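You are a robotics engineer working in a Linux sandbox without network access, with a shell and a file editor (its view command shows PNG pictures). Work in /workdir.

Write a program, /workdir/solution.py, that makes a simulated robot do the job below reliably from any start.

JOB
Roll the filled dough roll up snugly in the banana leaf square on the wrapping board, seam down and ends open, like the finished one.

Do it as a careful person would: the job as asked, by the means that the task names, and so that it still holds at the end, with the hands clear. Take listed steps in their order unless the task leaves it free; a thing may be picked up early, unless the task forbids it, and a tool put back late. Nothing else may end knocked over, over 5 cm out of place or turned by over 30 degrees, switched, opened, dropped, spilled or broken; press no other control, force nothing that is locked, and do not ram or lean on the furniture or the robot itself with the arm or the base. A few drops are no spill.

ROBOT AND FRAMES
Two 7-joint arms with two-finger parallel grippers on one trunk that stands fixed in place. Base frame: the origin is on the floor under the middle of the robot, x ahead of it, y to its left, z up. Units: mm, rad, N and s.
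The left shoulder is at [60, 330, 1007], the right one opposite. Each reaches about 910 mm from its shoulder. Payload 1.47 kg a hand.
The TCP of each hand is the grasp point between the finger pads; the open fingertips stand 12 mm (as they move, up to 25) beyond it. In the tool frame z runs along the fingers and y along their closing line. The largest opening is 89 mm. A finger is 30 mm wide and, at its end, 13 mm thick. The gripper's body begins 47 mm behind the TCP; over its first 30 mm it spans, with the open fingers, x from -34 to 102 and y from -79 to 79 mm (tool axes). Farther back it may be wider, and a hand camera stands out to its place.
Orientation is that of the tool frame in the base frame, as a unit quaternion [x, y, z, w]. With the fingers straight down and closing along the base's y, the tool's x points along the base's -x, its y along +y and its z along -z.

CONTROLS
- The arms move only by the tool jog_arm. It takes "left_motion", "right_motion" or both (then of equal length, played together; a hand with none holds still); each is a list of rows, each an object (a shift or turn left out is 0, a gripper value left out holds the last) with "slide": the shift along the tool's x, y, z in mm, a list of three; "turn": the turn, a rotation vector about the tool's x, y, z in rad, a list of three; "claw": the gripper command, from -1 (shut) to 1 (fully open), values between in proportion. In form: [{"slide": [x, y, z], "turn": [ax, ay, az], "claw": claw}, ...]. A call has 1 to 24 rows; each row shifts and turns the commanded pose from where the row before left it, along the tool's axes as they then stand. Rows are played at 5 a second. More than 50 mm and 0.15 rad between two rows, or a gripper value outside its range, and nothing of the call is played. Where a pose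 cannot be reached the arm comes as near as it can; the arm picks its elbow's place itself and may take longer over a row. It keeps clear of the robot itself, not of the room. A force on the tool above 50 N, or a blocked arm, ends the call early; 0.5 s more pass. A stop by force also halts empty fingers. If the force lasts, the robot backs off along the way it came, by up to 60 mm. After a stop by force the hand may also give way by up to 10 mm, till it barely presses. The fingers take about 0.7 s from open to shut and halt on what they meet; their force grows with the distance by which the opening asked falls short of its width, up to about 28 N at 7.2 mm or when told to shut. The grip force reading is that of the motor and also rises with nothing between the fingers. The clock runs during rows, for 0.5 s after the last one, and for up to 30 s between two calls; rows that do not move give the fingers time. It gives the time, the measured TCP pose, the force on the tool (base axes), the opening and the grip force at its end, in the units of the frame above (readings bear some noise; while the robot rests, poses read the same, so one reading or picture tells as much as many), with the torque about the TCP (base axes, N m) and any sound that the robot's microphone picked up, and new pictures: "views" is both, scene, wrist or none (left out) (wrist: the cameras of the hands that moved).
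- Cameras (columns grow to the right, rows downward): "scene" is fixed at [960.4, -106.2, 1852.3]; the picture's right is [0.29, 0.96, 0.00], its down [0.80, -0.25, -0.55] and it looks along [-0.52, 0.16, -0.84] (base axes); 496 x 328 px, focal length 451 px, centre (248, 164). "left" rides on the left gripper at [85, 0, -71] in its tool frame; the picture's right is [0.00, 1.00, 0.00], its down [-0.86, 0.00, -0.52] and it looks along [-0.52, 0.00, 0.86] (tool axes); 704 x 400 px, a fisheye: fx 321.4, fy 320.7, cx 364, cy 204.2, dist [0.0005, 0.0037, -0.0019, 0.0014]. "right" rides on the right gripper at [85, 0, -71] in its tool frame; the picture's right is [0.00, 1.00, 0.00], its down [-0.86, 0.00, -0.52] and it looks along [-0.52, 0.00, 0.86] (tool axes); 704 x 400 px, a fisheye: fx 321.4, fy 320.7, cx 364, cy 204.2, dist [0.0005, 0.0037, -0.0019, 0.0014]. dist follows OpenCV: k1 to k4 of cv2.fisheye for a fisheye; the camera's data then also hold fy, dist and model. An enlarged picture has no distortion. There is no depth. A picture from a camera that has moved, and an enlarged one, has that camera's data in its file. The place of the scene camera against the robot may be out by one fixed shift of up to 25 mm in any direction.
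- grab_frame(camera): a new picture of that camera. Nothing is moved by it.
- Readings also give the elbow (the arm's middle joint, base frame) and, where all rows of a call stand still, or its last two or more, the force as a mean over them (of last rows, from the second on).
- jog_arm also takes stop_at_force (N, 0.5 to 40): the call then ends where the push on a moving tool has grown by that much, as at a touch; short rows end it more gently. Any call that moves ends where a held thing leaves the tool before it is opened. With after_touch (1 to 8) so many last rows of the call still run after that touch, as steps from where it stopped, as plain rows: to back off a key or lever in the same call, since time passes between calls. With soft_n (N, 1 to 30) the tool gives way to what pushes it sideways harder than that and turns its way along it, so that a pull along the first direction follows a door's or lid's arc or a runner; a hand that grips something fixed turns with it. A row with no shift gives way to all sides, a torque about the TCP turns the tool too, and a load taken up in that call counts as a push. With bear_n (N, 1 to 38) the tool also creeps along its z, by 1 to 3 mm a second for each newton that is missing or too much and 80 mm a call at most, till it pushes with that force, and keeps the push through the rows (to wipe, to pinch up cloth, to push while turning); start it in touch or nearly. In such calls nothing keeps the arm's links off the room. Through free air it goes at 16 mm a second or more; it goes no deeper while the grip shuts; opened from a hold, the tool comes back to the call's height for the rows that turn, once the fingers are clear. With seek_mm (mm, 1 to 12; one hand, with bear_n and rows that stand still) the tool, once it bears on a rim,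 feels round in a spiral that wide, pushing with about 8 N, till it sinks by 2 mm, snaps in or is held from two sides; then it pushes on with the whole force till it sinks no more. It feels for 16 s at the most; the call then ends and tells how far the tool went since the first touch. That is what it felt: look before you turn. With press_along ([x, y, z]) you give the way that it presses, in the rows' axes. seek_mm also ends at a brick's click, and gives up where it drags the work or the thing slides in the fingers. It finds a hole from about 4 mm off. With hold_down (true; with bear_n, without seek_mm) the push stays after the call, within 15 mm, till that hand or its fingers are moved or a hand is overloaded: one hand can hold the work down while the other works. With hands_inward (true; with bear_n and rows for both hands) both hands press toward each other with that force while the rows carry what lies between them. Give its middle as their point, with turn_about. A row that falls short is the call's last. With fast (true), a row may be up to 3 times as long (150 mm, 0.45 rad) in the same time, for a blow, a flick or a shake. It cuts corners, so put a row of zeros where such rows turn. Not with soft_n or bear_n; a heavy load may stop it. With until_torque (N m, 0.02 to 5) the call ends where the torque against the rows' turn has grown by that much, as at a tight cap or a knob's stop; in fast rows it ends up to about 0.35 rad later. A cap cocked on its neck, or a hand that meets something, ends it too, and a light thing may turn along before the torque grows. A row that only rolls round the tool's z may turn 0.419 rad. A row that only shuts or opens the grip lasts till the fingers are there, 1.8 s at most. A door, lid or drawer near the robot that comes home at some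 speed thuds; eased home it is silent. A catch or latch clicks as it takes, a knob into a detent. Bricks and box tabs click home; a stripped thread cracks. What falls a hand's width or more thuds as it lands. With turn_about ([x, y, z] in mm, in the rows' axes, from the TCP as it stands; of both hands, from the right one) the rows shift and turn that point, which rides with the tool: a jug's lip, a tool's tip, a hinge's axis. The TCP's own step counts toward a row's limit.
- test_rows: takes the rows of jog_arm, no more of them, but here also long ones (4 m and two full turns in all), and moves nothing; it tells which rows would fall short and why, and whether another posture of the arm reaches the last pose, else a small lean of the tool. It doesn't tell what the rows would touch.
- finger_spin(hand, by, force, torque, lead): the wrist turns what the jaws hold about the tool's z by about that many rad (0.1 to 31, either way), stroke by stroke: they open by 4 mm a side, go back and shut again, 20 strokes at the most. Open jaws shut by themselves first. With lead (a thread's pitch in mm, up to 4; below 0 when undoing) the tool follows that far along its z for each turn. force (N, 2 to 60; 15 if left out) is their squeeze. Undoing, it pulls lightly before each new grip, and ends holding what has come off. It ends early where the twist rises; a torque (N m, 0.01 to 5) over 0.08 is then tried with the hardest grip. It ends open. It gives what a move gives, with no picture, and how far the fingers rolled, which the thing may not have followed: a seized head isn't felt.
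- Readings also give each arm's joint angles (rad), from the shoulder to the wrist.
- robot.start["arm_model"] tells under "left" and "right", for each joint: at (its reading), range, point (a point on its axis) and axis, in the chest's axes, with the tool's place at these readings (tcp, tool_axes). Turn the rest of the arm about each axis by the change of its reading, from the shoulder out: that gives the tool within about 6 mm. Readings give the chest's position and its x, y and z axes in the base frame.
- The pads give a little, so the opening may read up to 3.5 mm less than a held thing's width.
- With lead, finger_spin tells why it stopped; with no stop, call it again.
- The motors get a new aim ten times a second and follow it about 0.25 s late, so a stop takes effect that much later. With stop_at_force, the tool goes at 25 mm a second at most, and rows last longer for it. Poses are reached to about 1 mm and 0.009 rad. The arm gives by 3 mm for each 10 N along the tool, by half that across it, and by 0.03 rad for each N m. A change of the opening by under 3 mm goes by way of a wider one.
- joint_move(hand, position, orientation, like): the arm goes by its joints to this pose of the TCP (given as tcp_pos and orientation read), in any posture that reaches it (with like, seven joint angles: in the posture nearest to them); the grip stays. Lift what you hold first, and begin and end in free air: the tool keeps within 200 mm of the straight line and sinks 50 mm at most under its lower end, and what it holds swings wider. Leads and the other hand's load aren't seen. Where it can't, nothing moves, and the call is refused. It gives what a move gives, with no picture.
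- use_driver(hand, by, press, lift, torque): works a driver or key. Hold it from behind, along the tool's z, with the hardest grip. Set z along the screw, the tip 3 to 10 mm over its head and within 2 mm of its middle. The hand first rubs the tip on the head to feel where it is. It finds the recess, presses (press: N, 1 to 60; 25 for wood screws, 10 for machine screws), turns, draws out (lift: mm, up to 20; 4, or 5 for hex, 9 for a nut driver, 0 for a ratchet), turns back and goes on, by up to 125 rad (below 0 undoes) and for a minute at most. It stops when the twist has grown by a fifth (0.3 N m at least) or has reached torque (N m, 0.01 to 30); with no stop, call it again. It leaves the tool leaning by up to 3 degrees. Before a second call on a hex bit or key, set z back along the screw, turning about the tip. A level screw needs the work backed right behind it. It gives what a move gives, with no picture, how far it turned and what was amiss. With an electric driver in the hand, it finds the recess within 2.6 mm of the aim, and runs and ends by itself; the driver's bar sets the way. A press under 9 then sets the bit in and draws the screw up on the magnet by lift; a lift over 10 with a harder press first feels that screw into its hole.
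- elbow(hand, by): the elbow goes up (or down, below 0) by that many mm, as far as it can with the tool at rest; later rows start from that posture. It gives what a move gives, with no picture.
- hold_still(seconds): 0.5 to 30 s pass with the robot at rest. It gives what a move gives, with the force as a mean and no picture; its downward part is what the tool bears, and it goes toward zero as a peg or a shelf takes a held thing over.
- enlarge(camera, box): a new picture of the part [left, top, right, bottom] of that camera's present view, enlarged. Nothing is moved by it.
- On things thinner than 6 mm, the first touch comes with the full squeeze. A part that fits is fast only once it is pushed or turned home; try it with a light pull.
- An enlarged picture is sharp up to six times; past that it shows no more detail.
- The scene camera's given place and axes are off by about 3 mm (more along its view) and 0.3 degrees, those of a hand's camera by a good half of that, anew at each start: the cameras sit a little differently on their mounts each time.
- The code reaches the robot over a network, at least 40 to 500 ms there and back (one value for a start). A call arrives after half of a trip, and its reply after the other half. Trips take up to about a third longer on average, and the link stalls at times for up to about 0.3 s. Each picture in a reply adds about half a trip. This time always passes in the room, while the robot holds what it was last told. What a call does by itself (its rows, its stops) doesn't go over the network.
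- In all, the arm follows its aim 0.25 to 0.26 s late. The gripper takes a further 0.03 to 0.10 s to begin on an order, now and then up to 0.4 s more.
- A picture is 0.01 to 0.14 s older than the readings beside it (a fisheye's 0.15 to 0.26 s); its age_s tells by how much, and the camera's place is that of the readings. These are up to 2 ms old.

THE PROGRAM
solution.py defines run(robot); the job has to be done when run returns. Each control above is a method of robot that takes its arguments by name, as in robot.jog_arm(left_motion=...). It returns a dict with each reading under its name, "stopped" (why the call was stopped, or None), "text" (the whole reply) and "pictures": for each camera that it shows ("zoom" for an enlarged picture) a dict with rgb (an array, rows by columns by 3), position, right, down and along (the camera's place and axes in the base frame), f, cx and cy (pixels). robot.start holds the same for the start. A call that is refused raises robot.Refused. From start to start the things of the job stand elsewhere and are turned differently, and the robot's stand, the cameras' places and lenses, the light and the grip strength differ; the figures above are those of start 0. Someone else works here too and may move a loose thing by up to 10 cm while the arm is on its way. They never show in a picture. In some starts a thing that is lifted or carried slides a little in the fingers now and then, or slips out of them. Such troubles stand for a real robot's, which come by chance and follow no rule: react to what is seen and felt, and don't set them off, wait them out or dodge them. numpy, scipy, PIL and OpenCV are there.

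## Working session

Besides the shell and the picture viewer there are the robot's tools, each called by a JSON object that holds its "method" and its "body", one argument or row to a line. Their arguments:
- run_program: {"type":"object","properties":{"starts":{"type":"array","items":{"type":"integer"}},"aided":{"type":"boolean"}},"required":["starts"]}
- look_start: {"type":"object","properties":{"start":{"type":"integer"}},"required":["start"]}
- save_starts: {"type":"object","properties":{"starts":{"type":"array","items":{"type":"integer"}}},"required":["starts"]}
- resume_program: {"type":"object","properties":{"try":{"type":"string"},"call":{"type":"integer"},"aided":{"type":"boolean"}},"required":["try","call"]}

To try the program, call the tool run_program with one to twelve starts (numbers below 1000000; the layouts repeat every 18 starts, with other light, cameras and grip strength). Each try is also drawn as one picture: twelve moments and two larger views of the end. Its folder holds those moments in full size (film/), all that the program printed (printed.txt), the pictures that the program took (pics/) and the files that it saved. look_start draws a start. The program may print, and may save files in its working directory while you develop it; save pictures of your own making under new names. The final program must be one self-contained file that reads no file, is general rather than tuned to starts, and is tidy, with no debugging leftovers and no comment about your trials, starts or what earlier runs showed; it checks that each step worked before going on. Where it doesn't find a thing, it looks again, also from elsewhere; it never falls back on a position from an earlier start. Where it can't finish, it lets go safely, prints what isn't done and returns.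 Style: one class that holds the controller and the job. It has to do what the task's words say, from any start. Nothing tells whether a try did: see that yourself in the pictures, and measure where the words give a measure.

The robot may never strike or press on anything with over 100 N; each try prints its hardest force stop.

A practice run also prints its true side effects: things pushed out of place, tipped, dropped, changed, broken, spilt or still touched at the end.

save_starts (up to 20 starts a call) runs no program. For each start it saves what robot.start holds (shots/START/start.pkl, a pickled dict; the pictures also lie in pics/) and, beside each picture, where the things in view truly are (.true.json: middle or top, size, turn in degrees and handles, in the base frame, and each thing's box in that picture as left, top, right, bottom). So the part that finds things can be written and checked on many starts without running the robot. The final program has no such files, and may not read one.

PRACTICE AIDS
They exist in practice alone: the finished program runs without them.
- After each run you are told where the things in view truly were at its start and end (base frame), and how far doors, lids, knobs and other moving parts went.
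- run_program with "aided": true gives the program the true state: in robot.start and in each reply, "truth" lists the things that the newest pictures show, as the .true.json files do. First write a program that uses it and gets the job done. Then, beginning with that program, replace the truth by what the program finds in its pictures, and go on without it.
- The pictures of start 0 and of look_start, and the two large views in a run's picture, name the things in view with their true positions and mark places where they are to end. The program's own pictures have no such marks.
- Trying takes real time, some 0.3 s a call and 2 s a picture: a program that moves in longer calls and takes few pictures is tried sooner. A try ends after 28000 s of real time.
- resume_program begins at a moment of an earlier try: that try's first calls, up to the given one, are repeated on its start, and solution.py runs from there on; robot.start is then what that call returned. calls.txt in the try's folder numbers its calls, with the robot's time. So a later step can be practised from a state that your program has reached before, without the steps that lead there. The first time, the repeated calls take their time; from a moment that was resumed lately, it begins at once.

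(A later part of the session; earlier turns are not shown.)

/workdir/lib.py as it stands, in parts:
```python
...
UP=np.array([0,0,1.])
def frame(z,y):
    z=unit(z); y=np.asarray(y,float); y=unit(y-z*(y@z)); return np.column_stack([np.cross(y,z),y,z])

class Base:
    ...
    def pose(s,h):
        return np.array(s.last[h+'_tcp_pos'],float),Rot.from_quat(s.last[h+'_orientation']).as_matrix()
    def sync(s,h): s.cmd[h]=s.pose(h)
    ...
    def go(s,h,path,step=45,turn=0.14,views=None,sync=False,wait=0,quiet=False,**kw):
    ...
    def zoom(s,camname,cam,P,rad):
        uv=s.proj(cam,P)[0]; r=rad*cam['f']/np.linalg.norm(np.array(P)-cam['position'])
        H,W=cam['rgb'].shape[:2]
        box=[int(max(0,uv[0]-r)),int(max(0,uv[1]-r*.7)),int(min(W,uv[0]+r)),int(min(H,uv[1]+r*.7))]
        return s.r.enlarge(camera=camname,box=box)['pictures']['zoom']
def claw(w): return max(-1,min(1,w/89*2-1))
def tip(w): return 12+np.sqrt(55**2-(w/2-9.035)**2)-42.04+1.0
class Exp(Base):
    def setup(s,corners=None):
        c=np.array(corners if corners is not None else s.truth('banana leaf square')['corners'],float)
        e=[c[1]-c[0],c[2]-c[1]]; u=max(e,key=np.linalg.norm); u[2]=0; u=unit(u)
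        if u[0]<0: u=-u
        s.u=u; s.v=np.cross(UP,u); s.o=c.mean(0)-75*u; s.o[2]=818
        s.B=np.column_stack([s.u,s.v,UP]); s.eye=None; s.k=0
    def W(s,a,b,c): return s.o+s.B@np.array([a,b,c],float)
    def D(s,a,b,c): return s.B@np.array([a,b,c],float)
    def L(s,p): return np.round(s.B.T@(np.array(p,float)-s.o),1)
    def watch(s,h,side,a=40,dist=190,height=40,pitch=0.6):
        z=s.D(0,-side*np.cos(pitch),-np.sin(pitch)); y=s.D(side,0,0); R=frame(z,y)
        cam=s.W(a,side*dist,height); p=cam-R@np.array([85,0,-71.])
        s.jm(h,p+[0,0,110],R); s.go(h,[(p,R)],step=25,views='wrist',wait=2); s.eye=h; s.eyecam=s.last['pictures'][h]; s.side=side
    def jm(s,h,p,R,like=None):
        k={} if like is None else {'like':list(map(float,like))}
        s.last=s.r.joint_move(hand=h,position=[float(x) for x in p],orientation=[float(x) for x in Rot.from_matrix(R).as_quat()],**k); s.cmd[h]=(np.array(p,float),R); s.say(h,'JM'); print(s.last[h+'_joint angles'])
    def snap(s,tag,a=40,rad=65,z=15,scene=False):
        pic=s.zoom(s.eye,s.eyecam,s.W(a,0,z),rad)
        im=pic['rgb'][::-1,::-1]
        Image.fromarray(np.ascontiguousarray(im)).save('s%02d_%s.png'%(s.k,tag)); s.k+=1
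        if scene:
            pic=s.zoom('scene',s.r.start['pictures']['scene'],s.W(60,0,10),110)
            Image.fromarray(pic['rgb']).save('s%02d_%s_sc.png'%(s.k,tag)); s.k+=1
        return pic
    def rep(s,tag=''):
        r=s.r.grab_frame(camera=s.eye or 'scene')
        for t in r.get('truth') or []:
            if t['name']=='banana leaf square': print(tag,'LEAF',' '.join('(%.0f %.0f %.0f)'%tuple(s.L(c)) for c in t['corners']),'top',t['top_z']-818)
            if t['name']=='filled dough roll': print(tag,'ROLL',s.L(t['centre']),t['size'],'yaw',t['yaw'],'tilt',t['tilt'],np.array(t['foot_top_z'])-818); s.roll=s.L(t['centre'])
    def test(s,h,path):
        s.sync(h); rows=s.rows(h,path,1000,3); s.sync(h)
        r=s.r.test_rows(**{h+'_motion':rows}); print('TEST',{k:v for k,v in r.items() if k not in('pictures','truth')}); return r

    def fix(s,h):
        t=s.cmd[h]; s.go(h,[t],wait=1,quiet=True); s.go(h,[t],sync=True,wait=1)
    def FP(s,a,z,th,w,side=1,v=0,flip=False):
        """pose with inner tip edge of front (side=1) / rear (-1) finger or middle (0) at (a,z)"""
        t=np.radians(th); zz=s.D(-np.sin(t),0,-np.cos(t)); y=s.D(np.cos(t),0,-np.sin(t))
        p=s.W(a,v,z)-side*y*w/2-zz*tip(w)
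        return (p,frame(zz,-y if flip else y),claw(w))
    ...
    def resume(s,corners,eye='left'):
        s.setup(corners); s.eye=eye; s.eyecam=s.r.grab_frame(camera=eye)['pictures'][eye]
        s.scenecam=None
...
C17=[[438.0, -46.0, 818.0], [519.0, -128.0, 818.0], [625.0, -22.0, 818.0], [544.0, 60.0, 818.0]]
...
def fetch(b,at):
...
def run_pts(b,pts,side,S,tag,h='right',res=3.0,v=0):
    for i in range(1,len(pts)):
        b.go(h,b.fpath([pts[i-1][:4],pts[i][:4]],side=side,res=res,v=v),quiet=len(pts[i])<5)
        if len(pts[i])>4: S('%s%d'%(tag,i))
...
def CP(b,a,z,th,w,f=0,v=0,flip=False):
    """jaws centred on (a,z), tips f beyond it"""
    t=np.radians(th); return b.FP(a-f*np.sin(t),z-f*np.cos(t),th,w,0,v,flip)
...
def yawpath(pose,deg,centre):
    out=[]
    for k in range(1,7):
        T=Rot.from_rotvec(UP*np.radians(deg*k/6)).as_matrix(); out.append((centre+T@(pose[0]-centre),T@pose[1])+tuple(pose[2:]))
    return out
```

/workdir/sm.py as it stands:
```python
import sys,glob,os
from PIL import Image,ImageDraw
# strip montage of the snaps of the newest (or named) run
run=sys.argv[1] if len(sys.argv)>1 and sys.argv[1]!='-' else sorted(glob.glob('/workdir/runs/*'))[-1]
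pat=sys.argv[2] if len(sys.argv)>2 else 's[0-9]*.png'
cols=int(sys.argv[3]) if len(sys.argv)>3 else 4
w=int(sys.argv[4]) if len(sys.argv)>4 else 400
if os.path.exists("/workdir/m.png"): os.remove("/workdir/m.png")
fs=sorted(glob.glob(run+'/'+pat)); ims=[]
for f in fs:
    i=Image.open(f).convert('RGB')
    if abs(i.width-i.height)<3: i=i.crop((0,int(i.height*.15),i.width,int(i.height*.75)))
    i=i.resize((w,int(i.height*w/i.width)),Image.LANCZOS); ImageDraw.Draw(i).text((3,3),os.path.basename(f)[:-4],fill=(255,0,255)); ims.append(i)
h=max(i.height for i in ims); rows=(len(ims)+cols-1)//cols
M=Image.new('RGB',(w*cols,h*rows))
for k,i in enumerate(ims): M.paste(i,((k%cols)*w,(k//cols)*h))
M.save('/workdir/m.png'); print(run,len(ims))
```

{"method": "resume_program", "body": {
  "try": "017_start17",
  "call": 86,
  "aided": true
}}

```text
start 17: the program ran to its end; ended at 129 s after 32 calls; force stops 0; side effects: leaf square is still touched; picture: runs/018_start17/film.png
truly, at the start (base frame, mm): banana leaf square middle [532.0, -34.0, 818.0]; filled dough roll middle [369.0, 200.0, 813.0], turned -43.0 degrees; wrapping board middle [534.0, -32.0, 809.0], turned -45.0 degrees; blue saucer middle [369.0, 200.0, 808.0], turned 137.0 degrees; finished leaf roll middle [710.0, -202.0, 815.0], turned -53.0 degrees; white saucer middle [711.0, -202.0, 808.0], turned 135.0 degrees; starch tub lid middle [622.0, 198.0, 897.0], turned 135.0 degrees; starch tub middle [622.0, 198.0, 850.0], turned 135.0 degrees; steel mixing bowl middle [544.0, 403.0, 845.0], turned 135.0 degrees
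truly, at the end (base frame, mm): banana leaf square middle [503.0, -69.0, 826.0]; filled dough roll middle [513.0, -65.0, 826.0], turned 141.0 degrees; wrapping board middle [534.0, -32.0, 809.0], turned -45.0 degrees; blue saucer middle [369.0, 200.0, 808.0], turned 137.0 degrees; finished leaf roll middle [710.0, -202.0, 815.0], turned -53.0 degrees; white saucer middle [711.0, -202.0, 808.0], turned 135.0 degrees; starch tub middle [622.0, 198.0, 850.0], turned 135.0 degrees; starch tub lid middle [622.0, 198.0, 897.0], turned 135.0 degrees; steel mixing bowl middle [544.0, 403.0, 845.0], turned 135.0 degrees
 r t 99.9 err [-0.5  1.4  0.7] rot [-0.1 -0.1  0.2] F [ 0.2  0.4 -0.3] w 26.4 g 0.1
 LEAF (-27 -58 8) (67 -65 0) (76 50 0) (-28 58 13) top 20.0
 ROLL [-13.   -2.5   9. ] [72.0, 26.0, 17.0] yaw -44.0 tilt 2 [-1. 18.]
 r t 101.6 err [-0.   0.1  0.6] rot [ 0.1 -0.1  0.2] F [ 0.1  0.1 -0.8] w 19.9 g 0.1
 LEAF (-25 -58 11) (70 -64 0) (75 51 0) (-27 57 15) top 21.0
 ROLL [-10.9  -3.2   9. ] [72.0, 26.0, 17.0] yaw -43.0 tilt 10 [-2. 20.]
 r t 103.3 err [ 0.1  1.1 -0.1] rot [ 0.1 -0.1  0.2] F [ 0.1 -1.  -0.8] w 16.9 g 3.4
 LEAF (-24 -58 12) (70 -63 0) (77 52 0) (-29 58 16) top 21.0
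 ROLL [-9.5 -1.8 10. ] [72.0, 26.0, 17.0] yaw -43.0 tilt 15 [-2. 22.]
 r t 106.2 err [-0.3  0.1  0.3] rot [ 0.1 -0.1  0.2] F [ 0.4 -0.4  0.1] w 16.9 g 3.3
 LEAF (-24 -59 25) (67 -64 0) (74 51 0) (-29 57 29) top 33.0
 ROLL [-9.5 -3.2 22. ] [72.0, 26.0, 17.0] yaw -43.0 tilt 16 [10. 34.]
 r t 109.2 err [-1.3 -0.6  0.7] rot [-0.  -0.2 -0.2] F [-0.4 -0.4  1. ] w 15.6 g 0.2
 LEAF (-2 -59 29) (74 -64 0) (80 51 0) (-1 56 28) top 38.0
 ROLL [20.2 -1.8 13. ] [72.0, 26.0, 17.0] yaw -42.0 tilt 111 [-3. 28.]
 r t 112.0 err [-1.7 -0.1 -0.4] rot [-0.1  0.1 -0. ] F [-0.4  0.4 -0.3] w 15.6 g 0.2
 LEAF (13 -61 6) (74 -65 0) (82 50 0) (12 55 9) top 39.0
 ROLL [32.9 -0.4  8. ] [72.0, 26.0, 17.0] yaw -42.0 tilt 172 [-2. 19.]
 r t 121.0 err [-1.2 -0.1  1.3] rot [-0.1  0.1 -0. ] F [0.  0.  0.2] w 15.6 g 0.2
 LEAF (-26 40 0) (7 -70 0) (62 -53 9) (37 59 16) top 40.0
 ROLL [32.9 -7.4  8. ] [72.0, 26.0, 17.0] yaw 157.0 tilt 174 [-2. 19.]
 r t 123.6 err [-0.9 -0.1  1.3] rot [-0.3 -0.  -0.1] F [ 0.1 -0.8  0.7] w 15.6 g 0.6
 LEAF (-25 41 0) (7 -70 0) (60 -54 13) (37 59 15) top 38.0
 ROLL [32.2 -6.7  8. ] [72.0, 26.0, 17.0] yaw 156.0 tilt 168 [-3. 20.]
 r t 126.3 err [-1.3 -0.7  1.2] rot [-0.4  0.   0. ] F [0.7 0.3 0. ] w 15.6 g 0.6
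 LEAF (-6 50 0) (3 -65 0) (58 -60 13) (55 54 12) top 32.0
 ROLL [40.  -8.8  8. ] [72.0, 26.0, 17.0] yaw 143.0 tilt 171 [-2. 19.]
 r t 127.9 err [-0.8 -0.2  2. ] rot [-0.5 -0.2  0. ] F [-1.3  0.6  2.8] w 15.2 g 0.1
 LEAF (-5 49 0) (4 -66 0) (60 -61 13) (58 54 10) top 27.0
 ROLL [40.  -8.8  8. ] [72.0, 26.0, 17.0] yaw 141.0 tilt 174 [-2. 18.]
```

```bash
cd /workdir && python sm.py - 's[0-9]*.png' 3 520
```

```text
/workdir/runs/018_start17 10
```

View /workdir/m.png

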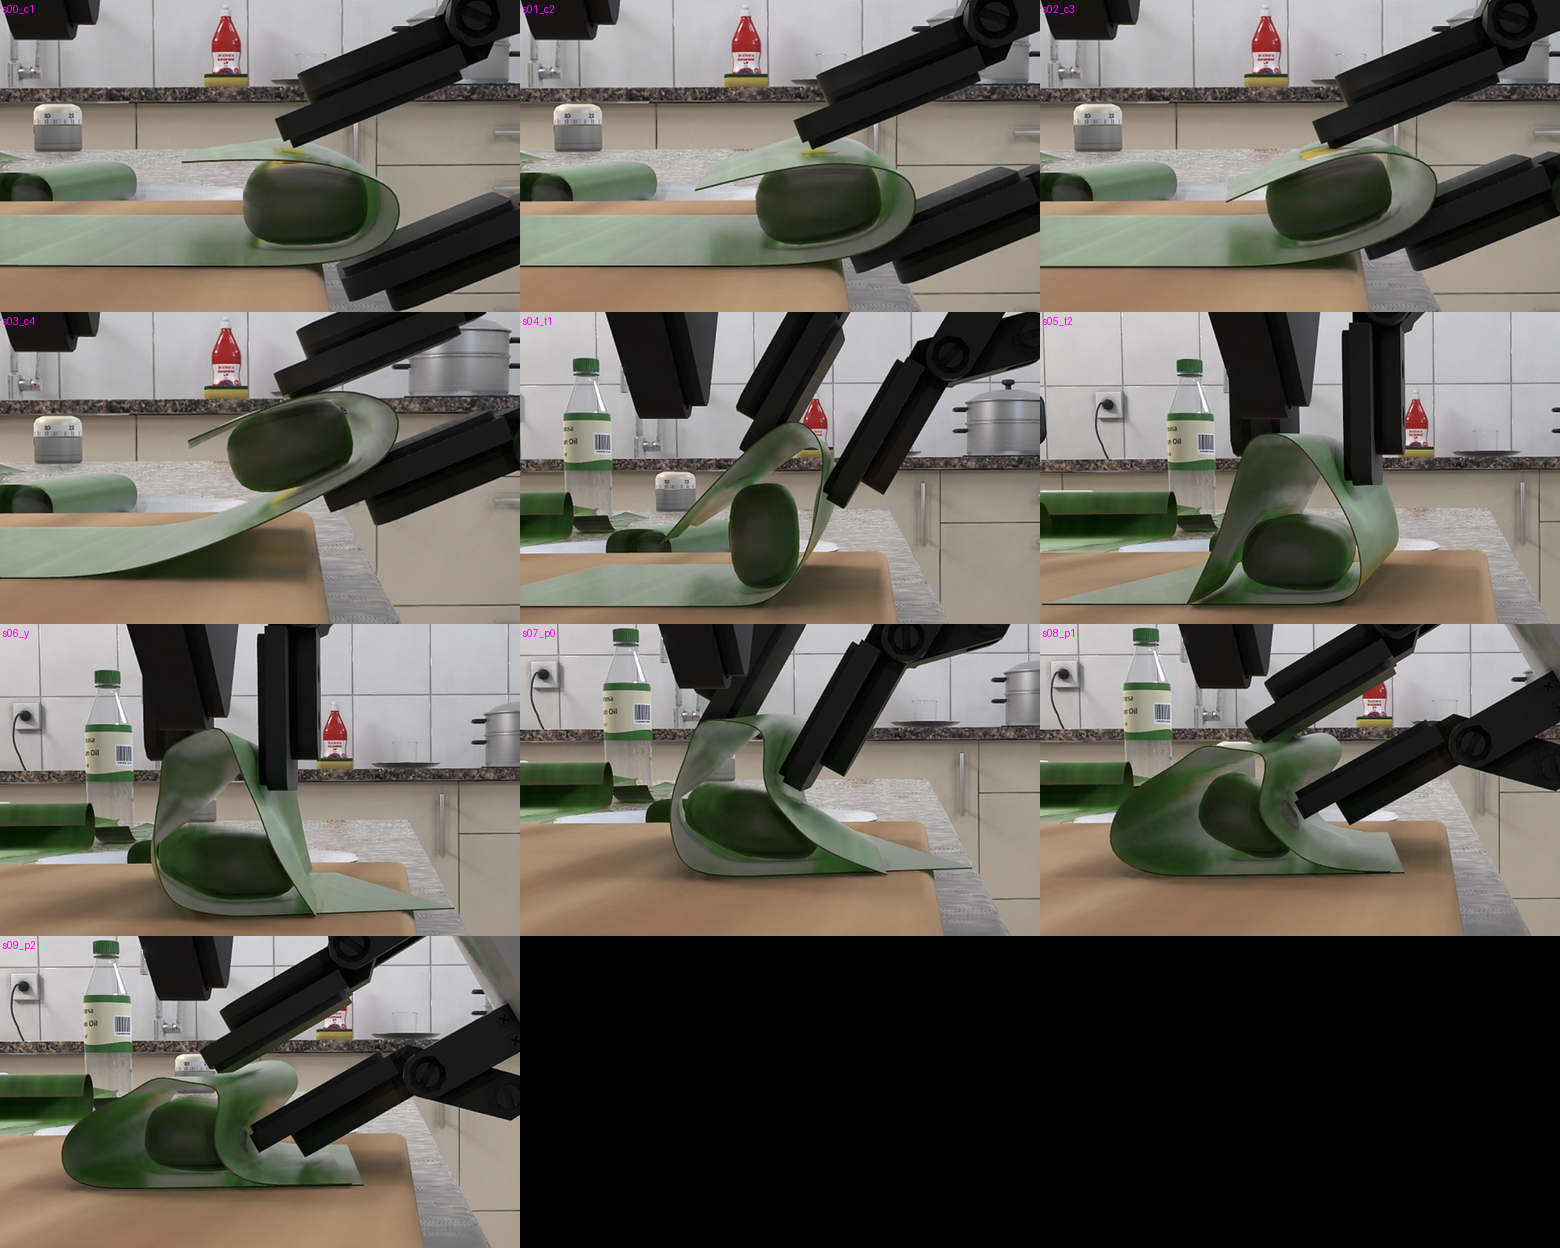

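```bash
cd /workdir && cat kin.py && cat runs/007_start17/printed.txt | head -60; ls; python - <<'EOF'
import json
d=json.load(open('/workdir/shots/17/pics/000_scene.json')); print(d)
EOF
```

```text
import numpy as np, pickle, json
from scipy.spatial.transform import Rotation as Rot
from lib import frame,unit,UP,tip
def rodr(a,t):
    K=np.array([[0,-a[2],a[1]],[a[2],0,-a[0]],[-a[1],a[0],0]]); return np.eye(3)+np.sin(t)*K+(1-np.cos(t))*K@K
class Arm:
    def __init__(s,st,h):
        m=st['arm_model'][h]; s.q0=np.array(m['at']); s.rng=np.array(m['range']); c=np.array(st['chest position'])
        s.pt=np.array(m['point'])+c; s.ax=np.array([unit(a) for a in m['axis']]); s.tcp=np.array(m['tcp'])+c; s.R=np.array(m['tool_axes']).T
    def fk(s,q):
        R=np.eye(3); t=np.zeros(3); P=[];A=[]
        for i in range(7):
            P.append(R@s.pt[i]+t); A.append(R@s.ax[i]); r=rodr(s.ax[i],q[i]-s.q0[i]); t=R@(s.pt[i]-r@s.pt[i])+t; R=R@r
        return R@s.tcp+t,R@s.R,np.array(P),np.array(A)
    def ik(s,p,R,q=None,n=80):
        q=(s.q0 if q is None else q).copy()
        for _ in range(n):
            x,X,P,A=s.fk(q); e=np.r_[p-x,200*Rot.from_matrix(R@X.T).as_rotvec()]
            if np.linalg.norm(e)<.3: break
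            J=np.vstack([np.cross(A,x-P).T,200*A.T]); d=J.T@np.linalg.solve(J@J.T+100*np.eye(6),e)
            q=q+d*min(1,.3/np.abs(d).max()); q[:6]=np.clip(q[:6],s.rng[:6,0],s.rng[:6,1])
        return q,np.linalg.norm(e)
def layout(s):
    th={}
    for c in ['scene','left','right']:
        for t in json.load(open(f'shots/{s}/pics/000_{c}.true.json'))['things']: th[t['name']]=t
    c=np.array(th['banana leaf square']['corners']); u=max([c[1]-c[0],c[2]-c[1]],key=np.linalg.norm); u=unit(u)*np.sign(u[0])
    return th,c.mean(0)-75*u,u,np.cross(UP,u),pickle.load(open(f'shots/{s}/start.pkl','rb'))
if __name__=='__main__':
    for s in range(18):
        th,o,u,v,st=layout(s); out='%2d '%s
        for h in ('right','left'):
            a=Arm(st,h)
            for psi in ((0,) if h=='right' else (0,25)):
              for uu in (0,50,90):
                ok=[]
                for sg in (1,-1):
                    q=None; last=None
                    for t in ([-30,-25,-20,-15,-10,-5]+list(range(0,65,5)) if sg>0 else range(0,-65,-5)):
                        T=Rot.from_rotvec(v*np.radians(t)).as_matrix()@Rot.from_rotvec(-u*np.radians(psi)).as_matrix()
                        R=T@frame(-UP,u); q,e=a.ik(o+uu*u+UP*10-R[:,2]*25,R,q)
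                        if e<1 and q[3]>0.55: last=t
                        elif last is not None: break
                    ok.append(last)
                out+=' %s%d/%d:%s..%s'%(h[0],psi,uu,ok[1],ok[0])
              out+=' |'
        print(out, 'tub',np.round([(np.array(th['starch tub lid']['centre'])-o)@x for x in (u,v)]))
 r t 2.4 err [ 0.1 -0.6  1.8] F [0.5 0.6 1.2] w 59.8 g 0.1
 r t 4.4 err [-0.2 -0.3  0.1] F [-0.2  0.4  0.3] w 59.8 g 0.0
STOP stopped in row 7 (right hand): the force on the tool changed by as much as was asked; the commanded pose now lies on the row's line, as far along as the tool got
 r t 6.4 err [0. 0. 0.] F [ 0.4 -0.6  1.4] w 59.8 g 0.1
touch 0.3924948989628412
 r t 7.2 err [0.3 0.2 0.5] F [-0.9 -0.5  2.4] w 59.8 g 0.5
 r t 9.7 err [0.3 0.4 0.4] F [ 0.8 -0.2  2.4] w 59.8 g 0.3
 r t 11.1 err [-0.2  1.1  0.2] F [ 0.  -0.6  0.6] w 59.8 g 0.1
 r t 14.1 err [ 0.3  0.3 -0.1] F [-0.6 -0.4  0.2] w 59.8 g 0.1
 l t 15.8 err [-2.5  0.9  1.3] F [-0.4 -0.   0.2] w 45.4 g 0.1
 l t 17.1 err [-1.1  0.3  1.7] F [-0.4 -0.6  0.3] w 45.4 g 0.1
 l t 19.0 err [ 0.6  1.  -0.6] F [-0.3 -0.1  0.1] w 45.4 g 0.0
 l t 20.1 err [ 1.7  1.8 -1.7] F [-0.9 -0.1 -0.7] w 45.4 g 0.1
 l t 21.7 err [ 1.6  1.  -2. ] F [-0.6  0.7 -0.3] w 25.5 g 4.5
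 l t 23.1 err [ 1.6  1.7 -1.2] F [-0.1  1.  -0.4] w 25.5 g 4.0
 l t 26.0 err [-0.   2.1 -0.8] F [-1.   0.1 -0.1] w 25.5 g 4.4
 l t 27.9 err [ 0.2 -0.6 -0.4] F [ 0.4 -0.2 -0.5] w 25.5 g 3.8
 l t 29.7 err [ 1.2 -0.4 -1.3] F [ 0.6 -0.6 -0.4] w 25.5 g 4.2
 l t 31.1 err [ 1.2 -0.3 -1.3] F [-0.1 -1.4 -0.2] w 39.5 g 0.0
 l t 32.6 err [-2.2 -0.7 -1.6] F [ 0.6 -0.3  0.5] w 39.5 g 0.0
 l t 35.3 err [-0.2 -0.5  0.2] F [-1.   0.8 -0.1] w 39.5 g 0.1
 l t 37.0 err [ 0.5 -1.2 -2.4] F [-0.7  0.6 -1. ] w 39.5 g 0.0
 LEAF (-35 58 -1) (-35 -57 -1) (115 -57 0) (115 58 0) top 0.0
 ROLL [29.4 -2.5  9. ] [72.0, 26.0, 17.0] yaw -43.0 tilt 3 [-1. 18.]
 r t 41.1 err [ 0.   0.6 -0.2] F [ 0.6 -0.6  0.8] w 0.1 g 20.0
 r t 43.2 err [-0.1 -0.3 -0.4] F [ 0.3 -0.6 -0.2] w 0.1 g 20.0
 r t 44.8 err [-0.1 -0.4 -0.1] F [ 0.1 -0.1  0.1] w 0.1 g 19.4
 r t 46.4 err [ 0.3  0.1 -0.3] F [-1.3 -0.4 -0.3] w 0.1 g 19.8
 r t 48.5 err [ 0.8 -0.7  0.3] F [-0.5 -0.9  0.6] w 0.1 g 19.7
 r t 51.1 err [ 0.4 -0.1 -0.4] F [ 0.1  0.5 -0.6] w 0.1 g 19.2
 r t 53.2 err [ 0.1 -0.6  0.3] F [ 0.1 -0.1  0.2] w 0.1 g 19.8
 r t 55.4 err [ 0.   0.3 -0.4] F [-0.1  0.   1.1] w 0.1 g 19.0
 r t 57.7 err [ 0.3  1.  -0.7] F [ 0.1  0.4 -1.4] w 0.1 g 20.3
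 r t 60.5 err [ 0.2 -0.4 -0.4] F [ 0.5 -1.1  0.4] w 10.4 g 0.1
 r t 62.6 err [ 0.2 -0.3 -1.1] F [-0.1 -0.1  0.1] w 39.5 g 0.1
 r t 64.4 err [ 0.5 -0.2 -0.3] F [-0.6  0.1  0. ] w 39.5 g 0.2
 r t 66.2 err [-0.3  0.6 -0.2] F [ 1.3  0.4 -0.2] w 39.5 g 0.1
 r t 67.8 err [-0.3  0.5 -0.8] F [-0.4  0.2 -0.4] w 27.7 g 0.1
 r t 69.1 err [ 0.2  0.7 -1. ] F [-0.6 -1.  -0.3] w 26.8 g 8.9
 LEAF (17 -56 13) (112 -61 0) (118 53 0) (14 58 8) top 21.0
 ROLL [30.1 -1.8  9. ] [72.0, 26.0, 17.0] yaw -44.0 tilt 3 [-1. 18.]
all_scene.png
e1.py
e10.py
e11.py
e12.py
e2.py
e3.py
e4.py
e5.py
e6.py
e7.py
e8.py
e9.py
kin.py
lib.py
m.png
mont.py
ov.py
pics
runs
shots
sm.py
solution.py
start0
strip.py
{'position': [945.3, 183.5, 1327.0], 'right': [-0.2241, 0.9746, 0.0], 'down': [0.5254, 0.1208, -0.8422], 'along': [-0.8208, -0.1888, -0.5391], 'f': 450.6, 'cx': 248.0, 'cy': 164.0, 'age_s': 0.096}
```

```bash
cd /workdir && cat >> lib.py <<'EOF'
def dragv2(b,by,at=70,sg=1,press=1.0):
    h='right'; Q=frame(-UP,sg*b.v); P=lambda a,z:(b.W(a,0,z+tip(60)),Q,claw(60))
    b.go(h,[P(at,60),P(at,8)],step=30,quiet=True); b.fix(h)
    b.go(h,[P(at,-5)],step=1,stop_at_force=2,quiet=True); z=b.L(b.cmd[h][0])[2]-tip(60); print('touch',z)
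    b.go(h,[P(at+by,z-press)],step=4,wait=1)
    b.go(h,[P(at+by,40)],step=10,quiet=True)
def holdpose(b,a,v,z,lam=60):
    l=np.radians(lam); zz=b.D(0,-np.sin(l),-np.cos(l)); y=b.D(0,-np.cos(l),np.sin(l))
    return (b.W(a,v,z)+7*y-zz*tip(0),frame(zz,y),-1)
EOF
cat > e13.py <<'EOF'
def run(robot):
    b=Exp(robot); b.setup(C17); h='right'
    def S(t,a=20,rad=65,z=15): b.snap(t,a=a,rad=rad,z=z); b.rep()
    b.watch('left',1,25,290,30)
    dragv2(b,-18,sg=-1) if False else dragv2(b,-35+0,at=90,sg=-1)
    c=22
    fetch(b,c); S('placed')
    b.go(h,[b.FP(-52,60,-20,0),b.FP(-52,-2,-35,0),b.FP(-50,-10,-35,0)],step=20,quiet=True); b.fix(h)
    pts=[(-50,-10,-35,0),(-34,-10,-35,0),(-30,2,-35,0),(-22,13,-30,0,1),(c-34,20,-20,0),(c-22,23,-10,0,1),(c-8,22,0,0,1),(c+7,21,0,10,1),(c+15.5,20,0,40,1),(c+15.5,6,0,40,1),(c+13,6,0,24,1)]
    run_pts(b,pts,1,S,'a')
    b.go(h,[CP(b,c,10,0,24)],wait=1)
    b.go(h,[CP(b,56,10,0,24)],step=8)
    b.go(h,yawpath(CP(b,56,10,0,24),-180,b.W(56,0,0)),turn=.1,step=10); b.fix(h); S('yaw',20,75)
    b.go(h,[CP(b,56,6,0,24,flip=True)],wait=1); S('down',20,75)
    for v0 in (40,30,20):
        p=holdpose(b,60,v0,19)
        try: b.test('left',[(p[0]+[0,0,80]+b.v*80,p[1]),p])
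        except Exception as e: print('EXC',e)
EOF
cat lib.py e13.py > solution.py
```

```text
(no output)
```

{"method": "run_program", "body": {
  "starts": [17],
  "aided": true
}}

```text
start 17: the program crashed; ended at 22 s after 9 calls; force stops 0; side effects: none; picture: runs/019_start17/film.png
truly, at the start (base frame, mm): banana leaf square middle [532.0, -34.0, 818.0]; filled dough roll middle [369.0, 200.0, 813.0], turned -43.0 degrees; wrapping board middle [534.0, -32.0, 809.0], turned -45.0 degrees; blue saucer middle [369.0, 200.0, 808.0], turned 137.0 degrees; finished leaf roll middle [710.0, -202.0, 815.0], turned -53.0 degrees; white saucer middle [711.0, -202.0, 808.0], turned 135.0 degrees; starch tub lid middle [622.0, 198.0, 897.0], turned 135.0 degrees; starch tub middle [622.0, 198.0, 850.0], turned 135.0 degrees; steel mixing bowl middle [544.0, 403.0, 845.0], turned 135.0 degrees
truly, at the end (base frame, mm): banana leaf square middle [516.0, -49.0, 818.0]; filled dough roll middle [369.0, 200.0, 813.0], turned -43.0 degrees; blue saucer middle [369.0, 200.0, 808.0], turned 137.0 degrees; wrapping board middle [534.0, -32.0, 809.0], turned -45.0 degrees; starch tub lid middle [622.0, 198.0, 897.0], turned 135.0 degrees; starch tub middle [622.0, 198.0, 850.0], turned 135.0 degrees; steel mixing bowl middle [544.0, 403.0, 845.0], turned 135.0 degrees; bean tub lid middle [718.0, 315.0, 897.0], turned 135.0 degrees; bean tub middle [718.0, 315.0, 850.0], turned 135.0 degrees; finished leaf roll middle [710.0, -202.0, 815.0], turned -53.0 degrees; white saucer middle [711.0, -202.0, 808.0], turned 135.0 degrees
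JM l t 3.3 err [ 0.1  0.2 -0.6] rot [ 0.2 -0.1  0.1] F [-0.2 -0.2 -0.1] w 88.9 g 0.0
[0.129, -0.497, 0.19, 2.889, -1.178, -0.489, -2.222]
 l t 6.4 err [ 0.2 -0.3 -0.8] rot [-0.  -0.2  0.1] F [-0.1 -0.1  0.8] w 88.9 g 0.1
 r t 12.7 err [0.6 0.1 0.1] rot [ 0.3 -0.2  0. ] F [0.7 0.8 0. ] w 60.1 g 0.1
STOP stopped in row 9 (right hand): the force on the tool changed by as muc
touch 0.5924948989628405
 r t 17.8 err [-1.  -0.5  0.9] rot [-0.3 -0.   0. ] F [-0.   0.3  0.3] w 60.1 g 0.1
NOTE right hand out of reach, approached as far as the arm can: row 12 (row 12: the arm would meet the other arm; short by 3.0 mm and 0.017 rad)
Traceback (most recent call last):
  File "solution.py", line 195, in run
    fetch(b,c); S('placed')
    ~~~~~^^^^^
  File "solution.py", line 139, in fetch
    b.go(h,[(b.cmd[h][0]+[0,0,60],b.cmd[h][1]),(roll+[0,0,110],R,claw(40))],quiet=True); g=roll+[0,0,tip(26)-3]
    ~~~~^^^^^^^^^^^^^^^^^^^^^^^^^^^^^^^^^^^^^^^^^^^^^^^^^^^^^^^^^^^^^^^^^^^^^^^^^^^^^^^
  File "solution.py", line 46, in go
    if np.linalg.norm(s.pose(h)[0]-s.cmd[h][0])>12: raise RuntimeError('off target')
                                                    ^^^^^^^^^^^^^^^^^^^^^^^^^^^^^^^^
RuntimeError: off target
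```

```bash
cd /workdir && python - <<'EOF'
s=open('lib.py').read()
s=s.replace("""    b.go(h,[P(at+by,z-press)],step=4,wait=1)
""","""    b.go(h,[P(at+by,z)],step=4,wait=1,bear_n=2.5); print('z after',b.L(b.pose(h)[0])[2]-tip(60)); b.sync(h)
""")
open('lib.py','w').write(s)
s=open('e13.py').read()
s=s.replace("""    b.watch('left',1,25,290,30)
    dragv2(b,-18,sg=-1) if False else dragv2(b,-35+0,at=90,sg=-1)
    c=22
    fetch(b,c); S('placed')
""","""    dragv2(b,-35,at=90,sg=-1)
    c=22
    fetch(b,c); b.watch('left',1,25,290,30); S('placed')
""")
open('e13.py','w').write(s)
EOF
cat lib.py e13.py > solution.py
```

```text
(no output)
```

{"method": "run_program", "body": {
  "starts": [17],
  "aided": true
}}

```text
start 17: the program crashed; ended at 15 s after 7 calls; force stops 0; side effects: none; picture: runs/020_start17/film.png
truly, at the start (base frame, mm): banana leaf square middle [532.0, -34.0, 818.0]; filled dough roll middle [369.0, 200.0, 813.0], turned -43.0 degrees; wrapping board middle [534.0, -32.0, 809.0], turned -45.0 degrees; blue saucer middle [369.0, 200.0, 808.0], turned 137.0 degrees; finished leaf roll middle [710.0, -202.0, 815.0], turned -53.0 degrees; white saucer middle [711.0, -202.0, 808.0], turned 135.0 degrees; starch tub lid middle [622.0, 198.0, 897.0], turned 135.0 degrees; starch tub middle [622.0, 198.0, 850.0], turned 135.0 degrees; steel mixing bowl middle [544.0, 403.0, 845.0], turned 135.0 degrees
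truly, at the end (base frame, mm): banana leaf square middle [506.0, -60.0, 818.0]; filled dough roll middle [369.0, 200.0, 813.0], turned -43.0 degrees; blue saucer middle [369.0, 200.0, 808.0], turned 137.0 degrees; starch tub lid middle [622.0, 198.0, 897.0], turned 135.0 degrees; wrapping board middle [534.0, -32.0, 809.0], turned -45.0 degrees; starch tub middle [622.0, 198.0, 850.0], turned 135.0 degrees; steel mixing bowl middle [544.0, 403.0, 845.0], turned 135.0 degrees; bean tub lid middle [718.0, 315.0, 897.0], turned 135.0 degrees; bean tub middle [718.0, 315.0, 850.0], turned 135.0 degrees
 r t 6.3 err [-0.2 -0.6 -0.6] rot [ 0.   0.1 -0.2] F [ 0.4 -0.6 -1.5] w 59.8 g 0.1
STOP stopped in row 8 (right hand): the force on the tool changed by as muc
touch 0.5924948989628405
 r t 11.1 err [-0.5 -0.8 -0.4] rot [-0.  -0.1 -0.2] F [ 0.2 -0.4  2.7] w 59.8 g 0.5
z after 0.1924948989628419
NOTE right hand out of reach, approached as far as the arm can: row 12 (row 12: the arm would meet the other arm; short by 26.0 mm and 0.14 rad)
Traceback (most recent call last):
  File "solution.py", line 194, in run
    fetch(b,c); b.watch('left',1,25,290,30); S('placed')
    ~~~~~^^^^^
  File "solution.py", line 139, in fetch
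    b.go(h,[(b.cmd[h][0]+[0,0,60],b.cmd[h][1]),(roll+[0,0,110],R,claw(40))],quiet=True); g=roll+[0,0,tip(26)-3]
    ~~~~^^^^^^^^^^^^^^^^^^^^^^^^^^^^^^^^^^^^^^^^^^^^^^^^^^^^^^^^^^^^^^^^^^^^^^^^^^^^^^^
  File "solution.py", line 46, in go
    if np.linalg.norm(s.pose(h)[0]-s.cmd[h][0])>12: raise RuntimeError('off target')
                                                    ^^^^^^^^^^^^^^^^^^^^^^^^^^^^^^^^
RuntimeError: off target
```

```bash
cd /workdir && python - <<'EOF'
s=open('e13.py').read()
s=s.replace("""    dragv2(b,-35,at=90,sg=-1)
""","""    b.go('left',[(np.array([330,520,1150.]),b.cmd['left'][1])],quiet=True)
    dragv2(b,-35,at=90,sg=-1)
""")
open('e13.py','w').write(s)
EOF
cat lib.py e13.py > solution.py
```

```text
(no output)
```

{"method": "run_program", "body": {
  "starts": [17],
  "aided": true
}}

```text
start 17: the program ran to its end; ended at 86 s after 65 calls; force stops 0; side effects: leaf square is still touched; picture: runs/021_start17/film.png
truly, at the start (base frame, mm): banana leaf square middle [532.0, -34.0, 818.0]; filled dough roll middle [369.0, 200.0, 813.0], turned -43.0 degrees; wrapping board middle [534.0, -32.0, 809.0], turned -45.0 degrees; blue saucer middle [369.0, 200.0, 808.0], turned 137.0 degrees; finished leaf roll middle [710.0, -202.0, 815.0], turned -53.0 degrees; white saucer middle [711.0, -202.0, 808.0], turned 135.0 degrees; starch tub lid middle [622.0, 198.0, 897.0], turned 135.0 degrees; starch tub middle [622.0, 198.0, 850.0], turned 135.0 degrees; steel mixing bowl middle [544.0, 403.0, 845.0], turned 135.0 degrees
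truly, at the end (base frame, mm): banana leaf square middle [501.0, -68.0, 823.0]; filled dough roll middle [519.0, -49.0, 827.0], turned 134.0 degrees; wrapping board middle [534.0, -32.0, 809.0], turned -45.0 degrees; blue saucer middle [369.0, 200.0, 808.0], turned 137.0 degrees; white saucer middle [711.0, -202.0, 808.0], turned 135.0 degrees; starch tub middle [622.0, 198.0, 850.0], turned 135.0 degrees; starch tub lid middle [622.0, 198.0, 897.0], turned 135.0 degrees; steel mixing bowl middle [544.0, 403.0, 845.0], turned 135.0 degrees; bean tub middle [718.0, 315.0, 850.0], turned 135.0 degrees; bean tub lid middle [718.0, 315.0, 897.0], turned 135.0 degrees
4  9. ] [72.0, 26.0, 17.0] yaw -44.0 tilt 4 [-1. 18.]
 r t 65.6 err [-0.5  0.1  0.1] rot [-0.   0.1  0.1] F [-0.2 -0.1  1.1] w 39.7 g 0.1
 LEAF (8 57 10) (10 -58 5) (115 -57 0) (114 58 0) top 21.0
 ROLL [22.3  0.4  9. ] [72.0, 26.0, 17.0] yaw -44.0 tilt 4 [-1. 18.]
 r t 67.7 err [0.3 0.5 0.3] rot [-0.   0.1  0.1] F [-0.1  0.1  0. ] w 39.7 g 0.3
 LEAF (9 58 8) (10 -58 8) (113 -58 0) (114 58 0) top 19.0
 ROLL [23.   1.1  9. ] [72.0, 26.0, 17.0] yaw -44.0 tilt 14 [-3. 21.]
 r t 69.4 err [ 0.  -0.4  0.2] rot [-0.   0.1  0.1] F [-0.1 -0.6  0.6] w 26.3 g 7.4
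 LEAF (10 57 5) (10 -58 6) (114 -58 0) (115 56 0) top 19.0
 ROLL [23.7  0.4  9. ] [72.0, 26.0, 17.0] yaw -44.0 tilt 4 [-1. 19.]
 r t 71.0 err [-0.   0.6  0.3] rot [-0.   0.1  0.1] F [ 0.  -0.6 -0.3] w 26.3 g 7.2
 r t 72.6 err [-1.2  0.3 -0.6] rot [-0.   0.1  0.1] F [0.7 0.3 0.3] w 26.3 g 7.0
 r t 80.9 err [-0.1  0.3  0.5] rot [-0.1 -0.   0.2] F [-0.4 -0.2 -0.4] w 25.4 g 5.5
 r t 82.9 err [-0.   0.1 -0.5] rot [-0.1  0.1 -0.2] F [ 0.2 -0.2 -0.1] w 25.4 g 6.1
 LEAF (-32 55 0) (-33 -60 0) (66 -60 17) (75 54 12) top 25.0
 ROLL [55.6 -0.4 12. ] [72.0, 26.0, 17.0] yaw 134.0 tilt 7 [ 1. 24.]
 r t 84.5 err [-0.3 -0.8  0.7] rot [-0.1 -0.  -0.2] F [ 0.3 -0.   0.5] w 25.4 g 5.8
 LEAF (-32 55 0) (-34 -60 0) (66 -60 13) (76 53 9) top 21.0
 ROLL [55.6 -1.8  9. ] [72.0, 26.0, 17.0] yaw 134.0 tilt 7 [-2. 20.]
TEST {'stopped': None, 'text': 'left hand would fall short: row 1, 2 (row 1: joint 6, 7 at its end (1 is at the shoulder); short by 8.0 mm and 0.157 rad; another posture of the arm reaches the last pose)', 'left hand would fall short': 'row 1, 2 (row 1: joint 6, 7 at its end (1 is at the shoulder); short by 8.0 mm and 0.157 rad; another posture of the arm reaches the last pose)'}
TEST {'stopped': None, 'text': 'left hand would fall short: row 1 (row 1: joint 6, 7 at its end (1 is at the shoulder); short by 7.0 mm and 0.122 rad; another posture of the arm reaches the last pose)', 'left hand would fall short': 'row 1 (row 1: joint 6, 7 at its end (1 is at the shoulder); short by 7.0 mm and 0.122 rad; another posture of the arm reaches the last pose)'}
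TEST {'stopped': None, 'text': 'left hand would fall short: row 1 (row 1: joint 6, 7 at its end (1 is at the shoulder); short by 5.0 mm and 0.087 rad; another posture of the arm reaches the last pose)', 'left hand would fall short': 'row 1 (row 1: joint 6, 7 at its end (1 is at the shoulder); short by 5.0 mm and 0.087 rad; another posture of the arm reaches the last pose)'}
```

```bash
cd /workdir && python sm.py - 's[0-9]*.png' 3 520; tail -8 runs/021_start17/calls.txt
```

```text
/workdir/runs/021_start17 10
58 82.9 s enlarge
59 83.5 s grab_frame
60 84.5 s jog_arm
61 84.5 s enlarge
62 85.2 s grab_frame
63 85.3 s test_rows
64 85.3 s test_rows
65 85.5 s test_rows
```

View /workdir/m.png

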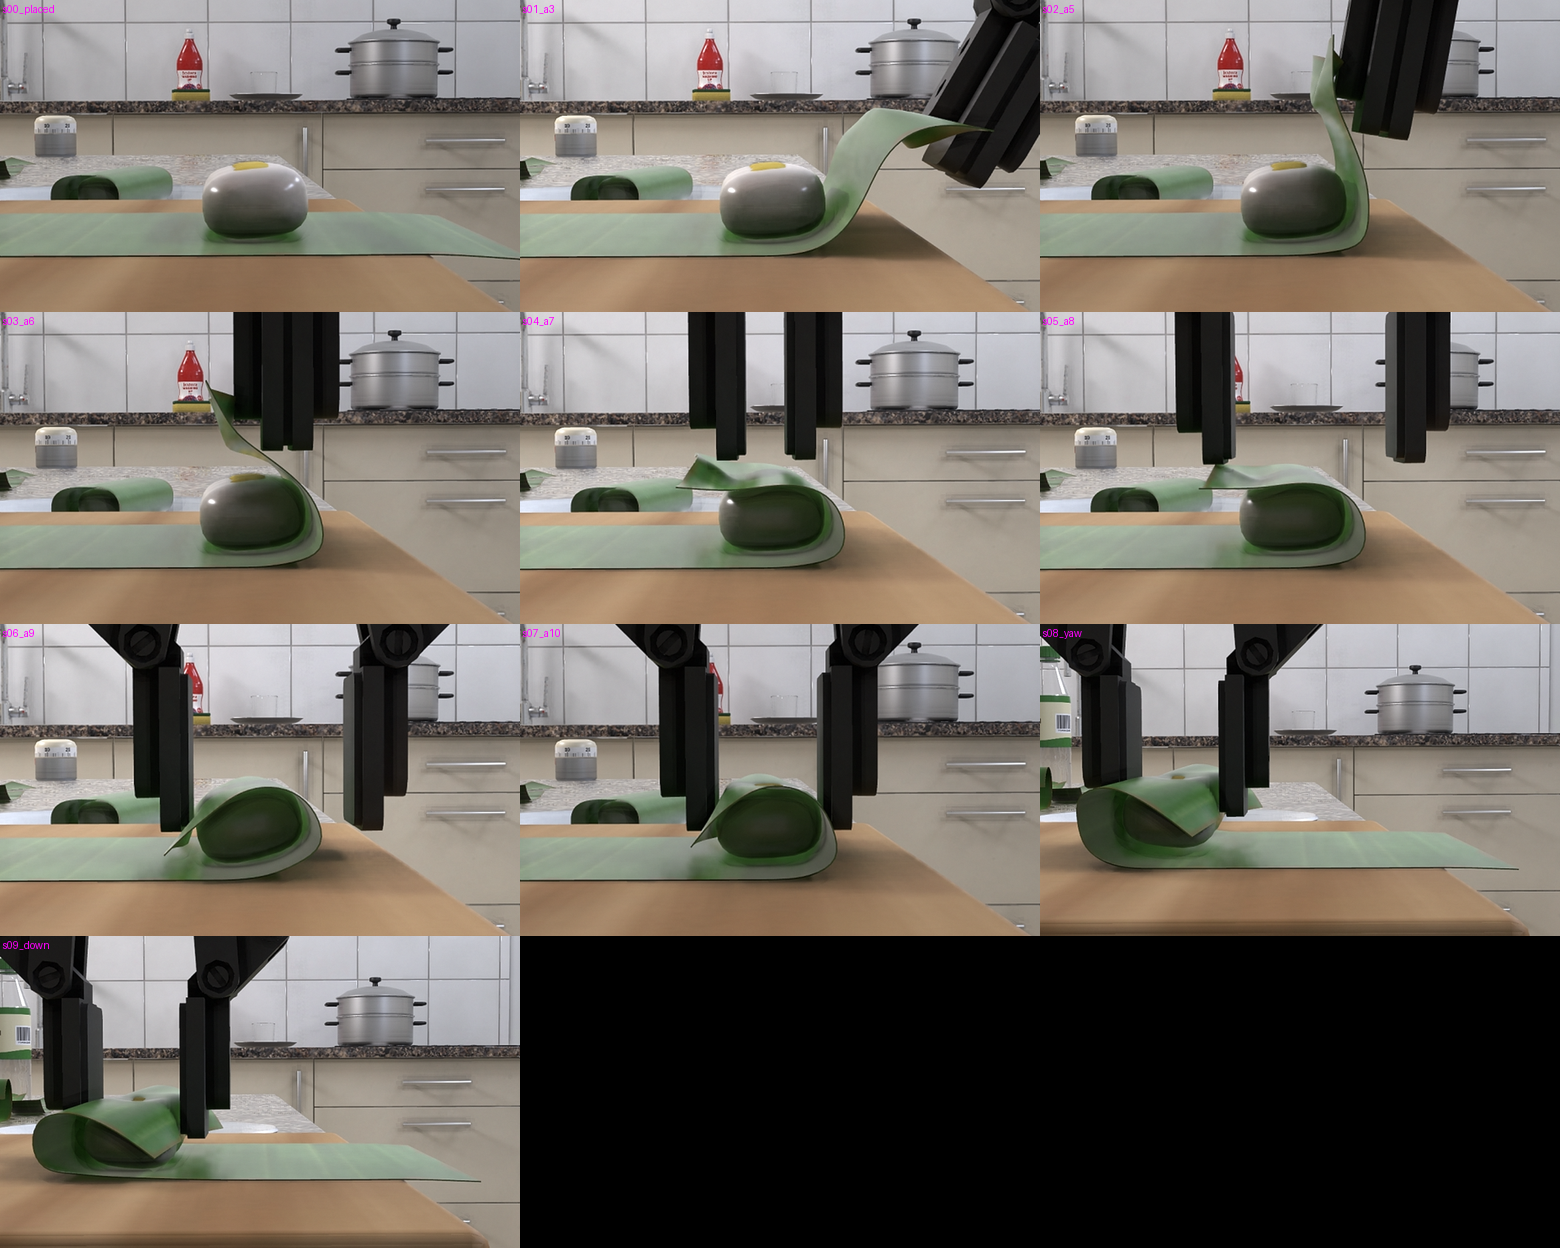

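```bash
cd /workdir && cat >> lib.py <<'EOF'
def multi(b,t,a=40,rad=70):
    sc=b.r.grab_frame(camera='scene')['pictures']['scene'] if not hasattr(b,'sc') else b.sc
    b.sc=sc
    Image.fromarray(b.zoom('scene',sc,b.W(a,0,15),rad+30)['rgb']).save('s%02d_%s_sc.png'%(b.k,t)); b.k+=1
    r=b.r.grab_frame(camera='left'); Image.fromarray(np.ascontiguousarray(np.rot90(r['pictures']['left']['rgb'][:,150:550],-1))).save('s%02d_%s_l.png'%(b.k,t)); b.k+=1
    for x in r.get('truth') or []:
        if x['name']=='banana leaf square': print(t,'LEAF',' '.join('(%.0f %.0f %.0f)'%tuple(b.L(c)) for c in x['corners']),'top',x['top_z']-818)
        if x['name']=='filled dough roll': print(t,'ROLL',b.L(x['centre']),'yaw',x['yaw'],'tilt',x['tilt'])
EOF
cat > e14.py <<'EOF'
def run(robot):
    b=Exp(robot); b.resume(C17); h='right'; c=55.6
    S=lambda t: multi(b,t)
    b.cmd[h]=CP(b,56,6,0,24,flip=True)[:2]
    p=holdpose(b,c+6,30,19); q=holdpose(b,c+6,130,100)
    b.go('left',[(b.cmd['left'][0]+[0,0,100],b.cmd['left'][1],-1)],quiet=True)
    b.jm('left',q[0],q[1])
    for v0 in (40,30,20): b.test('left',[holdpose(b,c+6,v0,30),holdpose(b,c+6,v0,19)])
    b.go('left',[holdpose(b,c+6,32,35)],step=15); b.fix('left'); b.go('left',[holdpose(b,c+6,32,19)],step=4,wait=1); S('hold')
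    b.go(h,[CP(b,56,6,0,40,flip=True)],wait=2); b.go(h,[CP(b,56,50,0,40,flip=True)],step=10); S('free')
EOF
cat lib.py e14.py > solution.py
```

```text
(no output)
```

{"method": "resume_program", "body": {
  "try": "021_start17",
  "call": 62,
  "aided": true
}}

```text
start 17: the program ran to its end; ended at 100 s after 17 calls; force stops 0; side effects: none; picture: runs/022_start17/film.png
truly, at the start (base frame, mm): banana leaf square middle [532.0, -34.0, 818.0]; filled dough roll middle [369.0, 200.0, 813.0], turned -43.0 degrees; wrapping board middle [534.0, -32.0, 809.0], turned -45.0 degrees; blue saucer middle [369.0, 200.0, 808.0], turned 137.0 degrees; finished leaf roll middle [710.0, -202.0, 815.0], turned -53.0 degrees; white saucer middle [711.0, -202.0, 808.0], turned 135.0 degrees; starch tub lid middle [622.0, 198.0, 897.0], turned 135.0 degrees; starch tub middle [622.0, 198.0, 850.0], turned 135.0 degrees; steel mixing bowl middle [544.0, 403.0, 845.0], turned 135.0 degrees
truly, at the end (base frame, mm): banana leaf square middle [510.0, -59.0, 818.0]; filled dough roll middle [520.0, -48.0, 827.0], turned 135.0 degrees; wrapping board middle [534.0, -32.0, 809.0], turned -45.0 degrees; blue saucer middle [369.0, 199.0, 808.0], turned 138.0 degrees; starch tub middle [622.0, 198.0, 850.0], turned 135.0 degrees; starch tub lid middle [622.0, 198.0, 897.0], turned 135.0 degrees; finished leaf roll middle [710.0, -202.0, 815.0], turned -53.0 degrees; white saucer middle [711.0, -202.0, 808.0], turned 135.0 degrees; bean tub middle [718.0, 315.0, 850.0], turned 135.0 degrees; bean tub lid middle [718.0, 315.0, 897.0], turned 135.0 degrees; steel mixing bowl middle [544.0, 403.0, 845.0], turned 135.0 degrees
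JM l t 90.4 err [0.2 0.4 0.2] rot [-0.   0.  -0.1] F [-0.1 -0.5  0.6] w 0.2 g 19.7
[0.148, -0.061, 0.258, 2.916, -0.482, -0.794, 1.738]
TEST {'stopped': None, 'text': 'every row is in reach', 'every row is in reach': ''}
TEST {'stopped': None, 'text': 'every row is in reach', 'every row is in reach': ''}
TEST {'stopped': None, 'text': 'every row is in reach', 'every row is in reach': ''}
 l t 92.7 err [ 1.7 -0.8  0.2] rot [ 0.1  0.  -0.2] F [-0.6  0.   0.3] w 0.2 g 19.4
 l t 94.7 err [-1.1 -0.3  0.5] rot [ 0.  -0.   0.4] F [0.2 0.8 0.5] w 0.2 g 20.2
 l t 96.2 err [-1.5 -0.5  0. ] rot [ 0.  -0.   0.4] F [-0.   0.3 -0.1] w 0.2 g 19.6
hold LEAF (-34 53 0) (-32 -61 0) (118 -60 0) (117 56 0) top 0.0
hold ROLL [55.6 -1.8  9. ] yaw 135.0 tilt 7
 r t 97.8 err [-0.4 -0.8 -0.2] rot [-0.1 -0.  -0.4] F [0.7 0.3 0. ] w 39.5 g 0.0
 r t 99.4 err [-0.  -1.5 -0.1] rot [-0.1 -0.  -0.4] F [-0.1 -0.4  0.2] w 39.5 g 0.0
free LEAF (-34 53 0) (-32 -61 0) (118 -60 0) (117 56 0) top 0.0
free ROLL [57.  -1.8  9. ] yaw 135.0 tilt 4
```

```bash
cd /workdir && python sm.py - 's[0-9]*.png' 4 400; cat runs/022_start17/calls.txt | tail -18
```

```text
/workdir/runs/022_start17 4
62 84.3 s grab_frame
63 84.4 s grab_frame
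64 85.8 s jog_arm
65 90.4 s joint_move
66 90.5 s test_rows
67 90.5 s test_rows
68 90.6 s test_rows
69 92.7 s jog_arm
70 93.7 s jog_arm
71 94.7 s jog_arm
72 96.2 s jog_arm
73 96.3 s grab_frame
74 96.3 s enlarge
75 96.5 s grab_frame
76 97.8 s jog_arm
77 99.4 s jog_arm
78 99.5 s enlarge
79 99.7 s grab_frame
```

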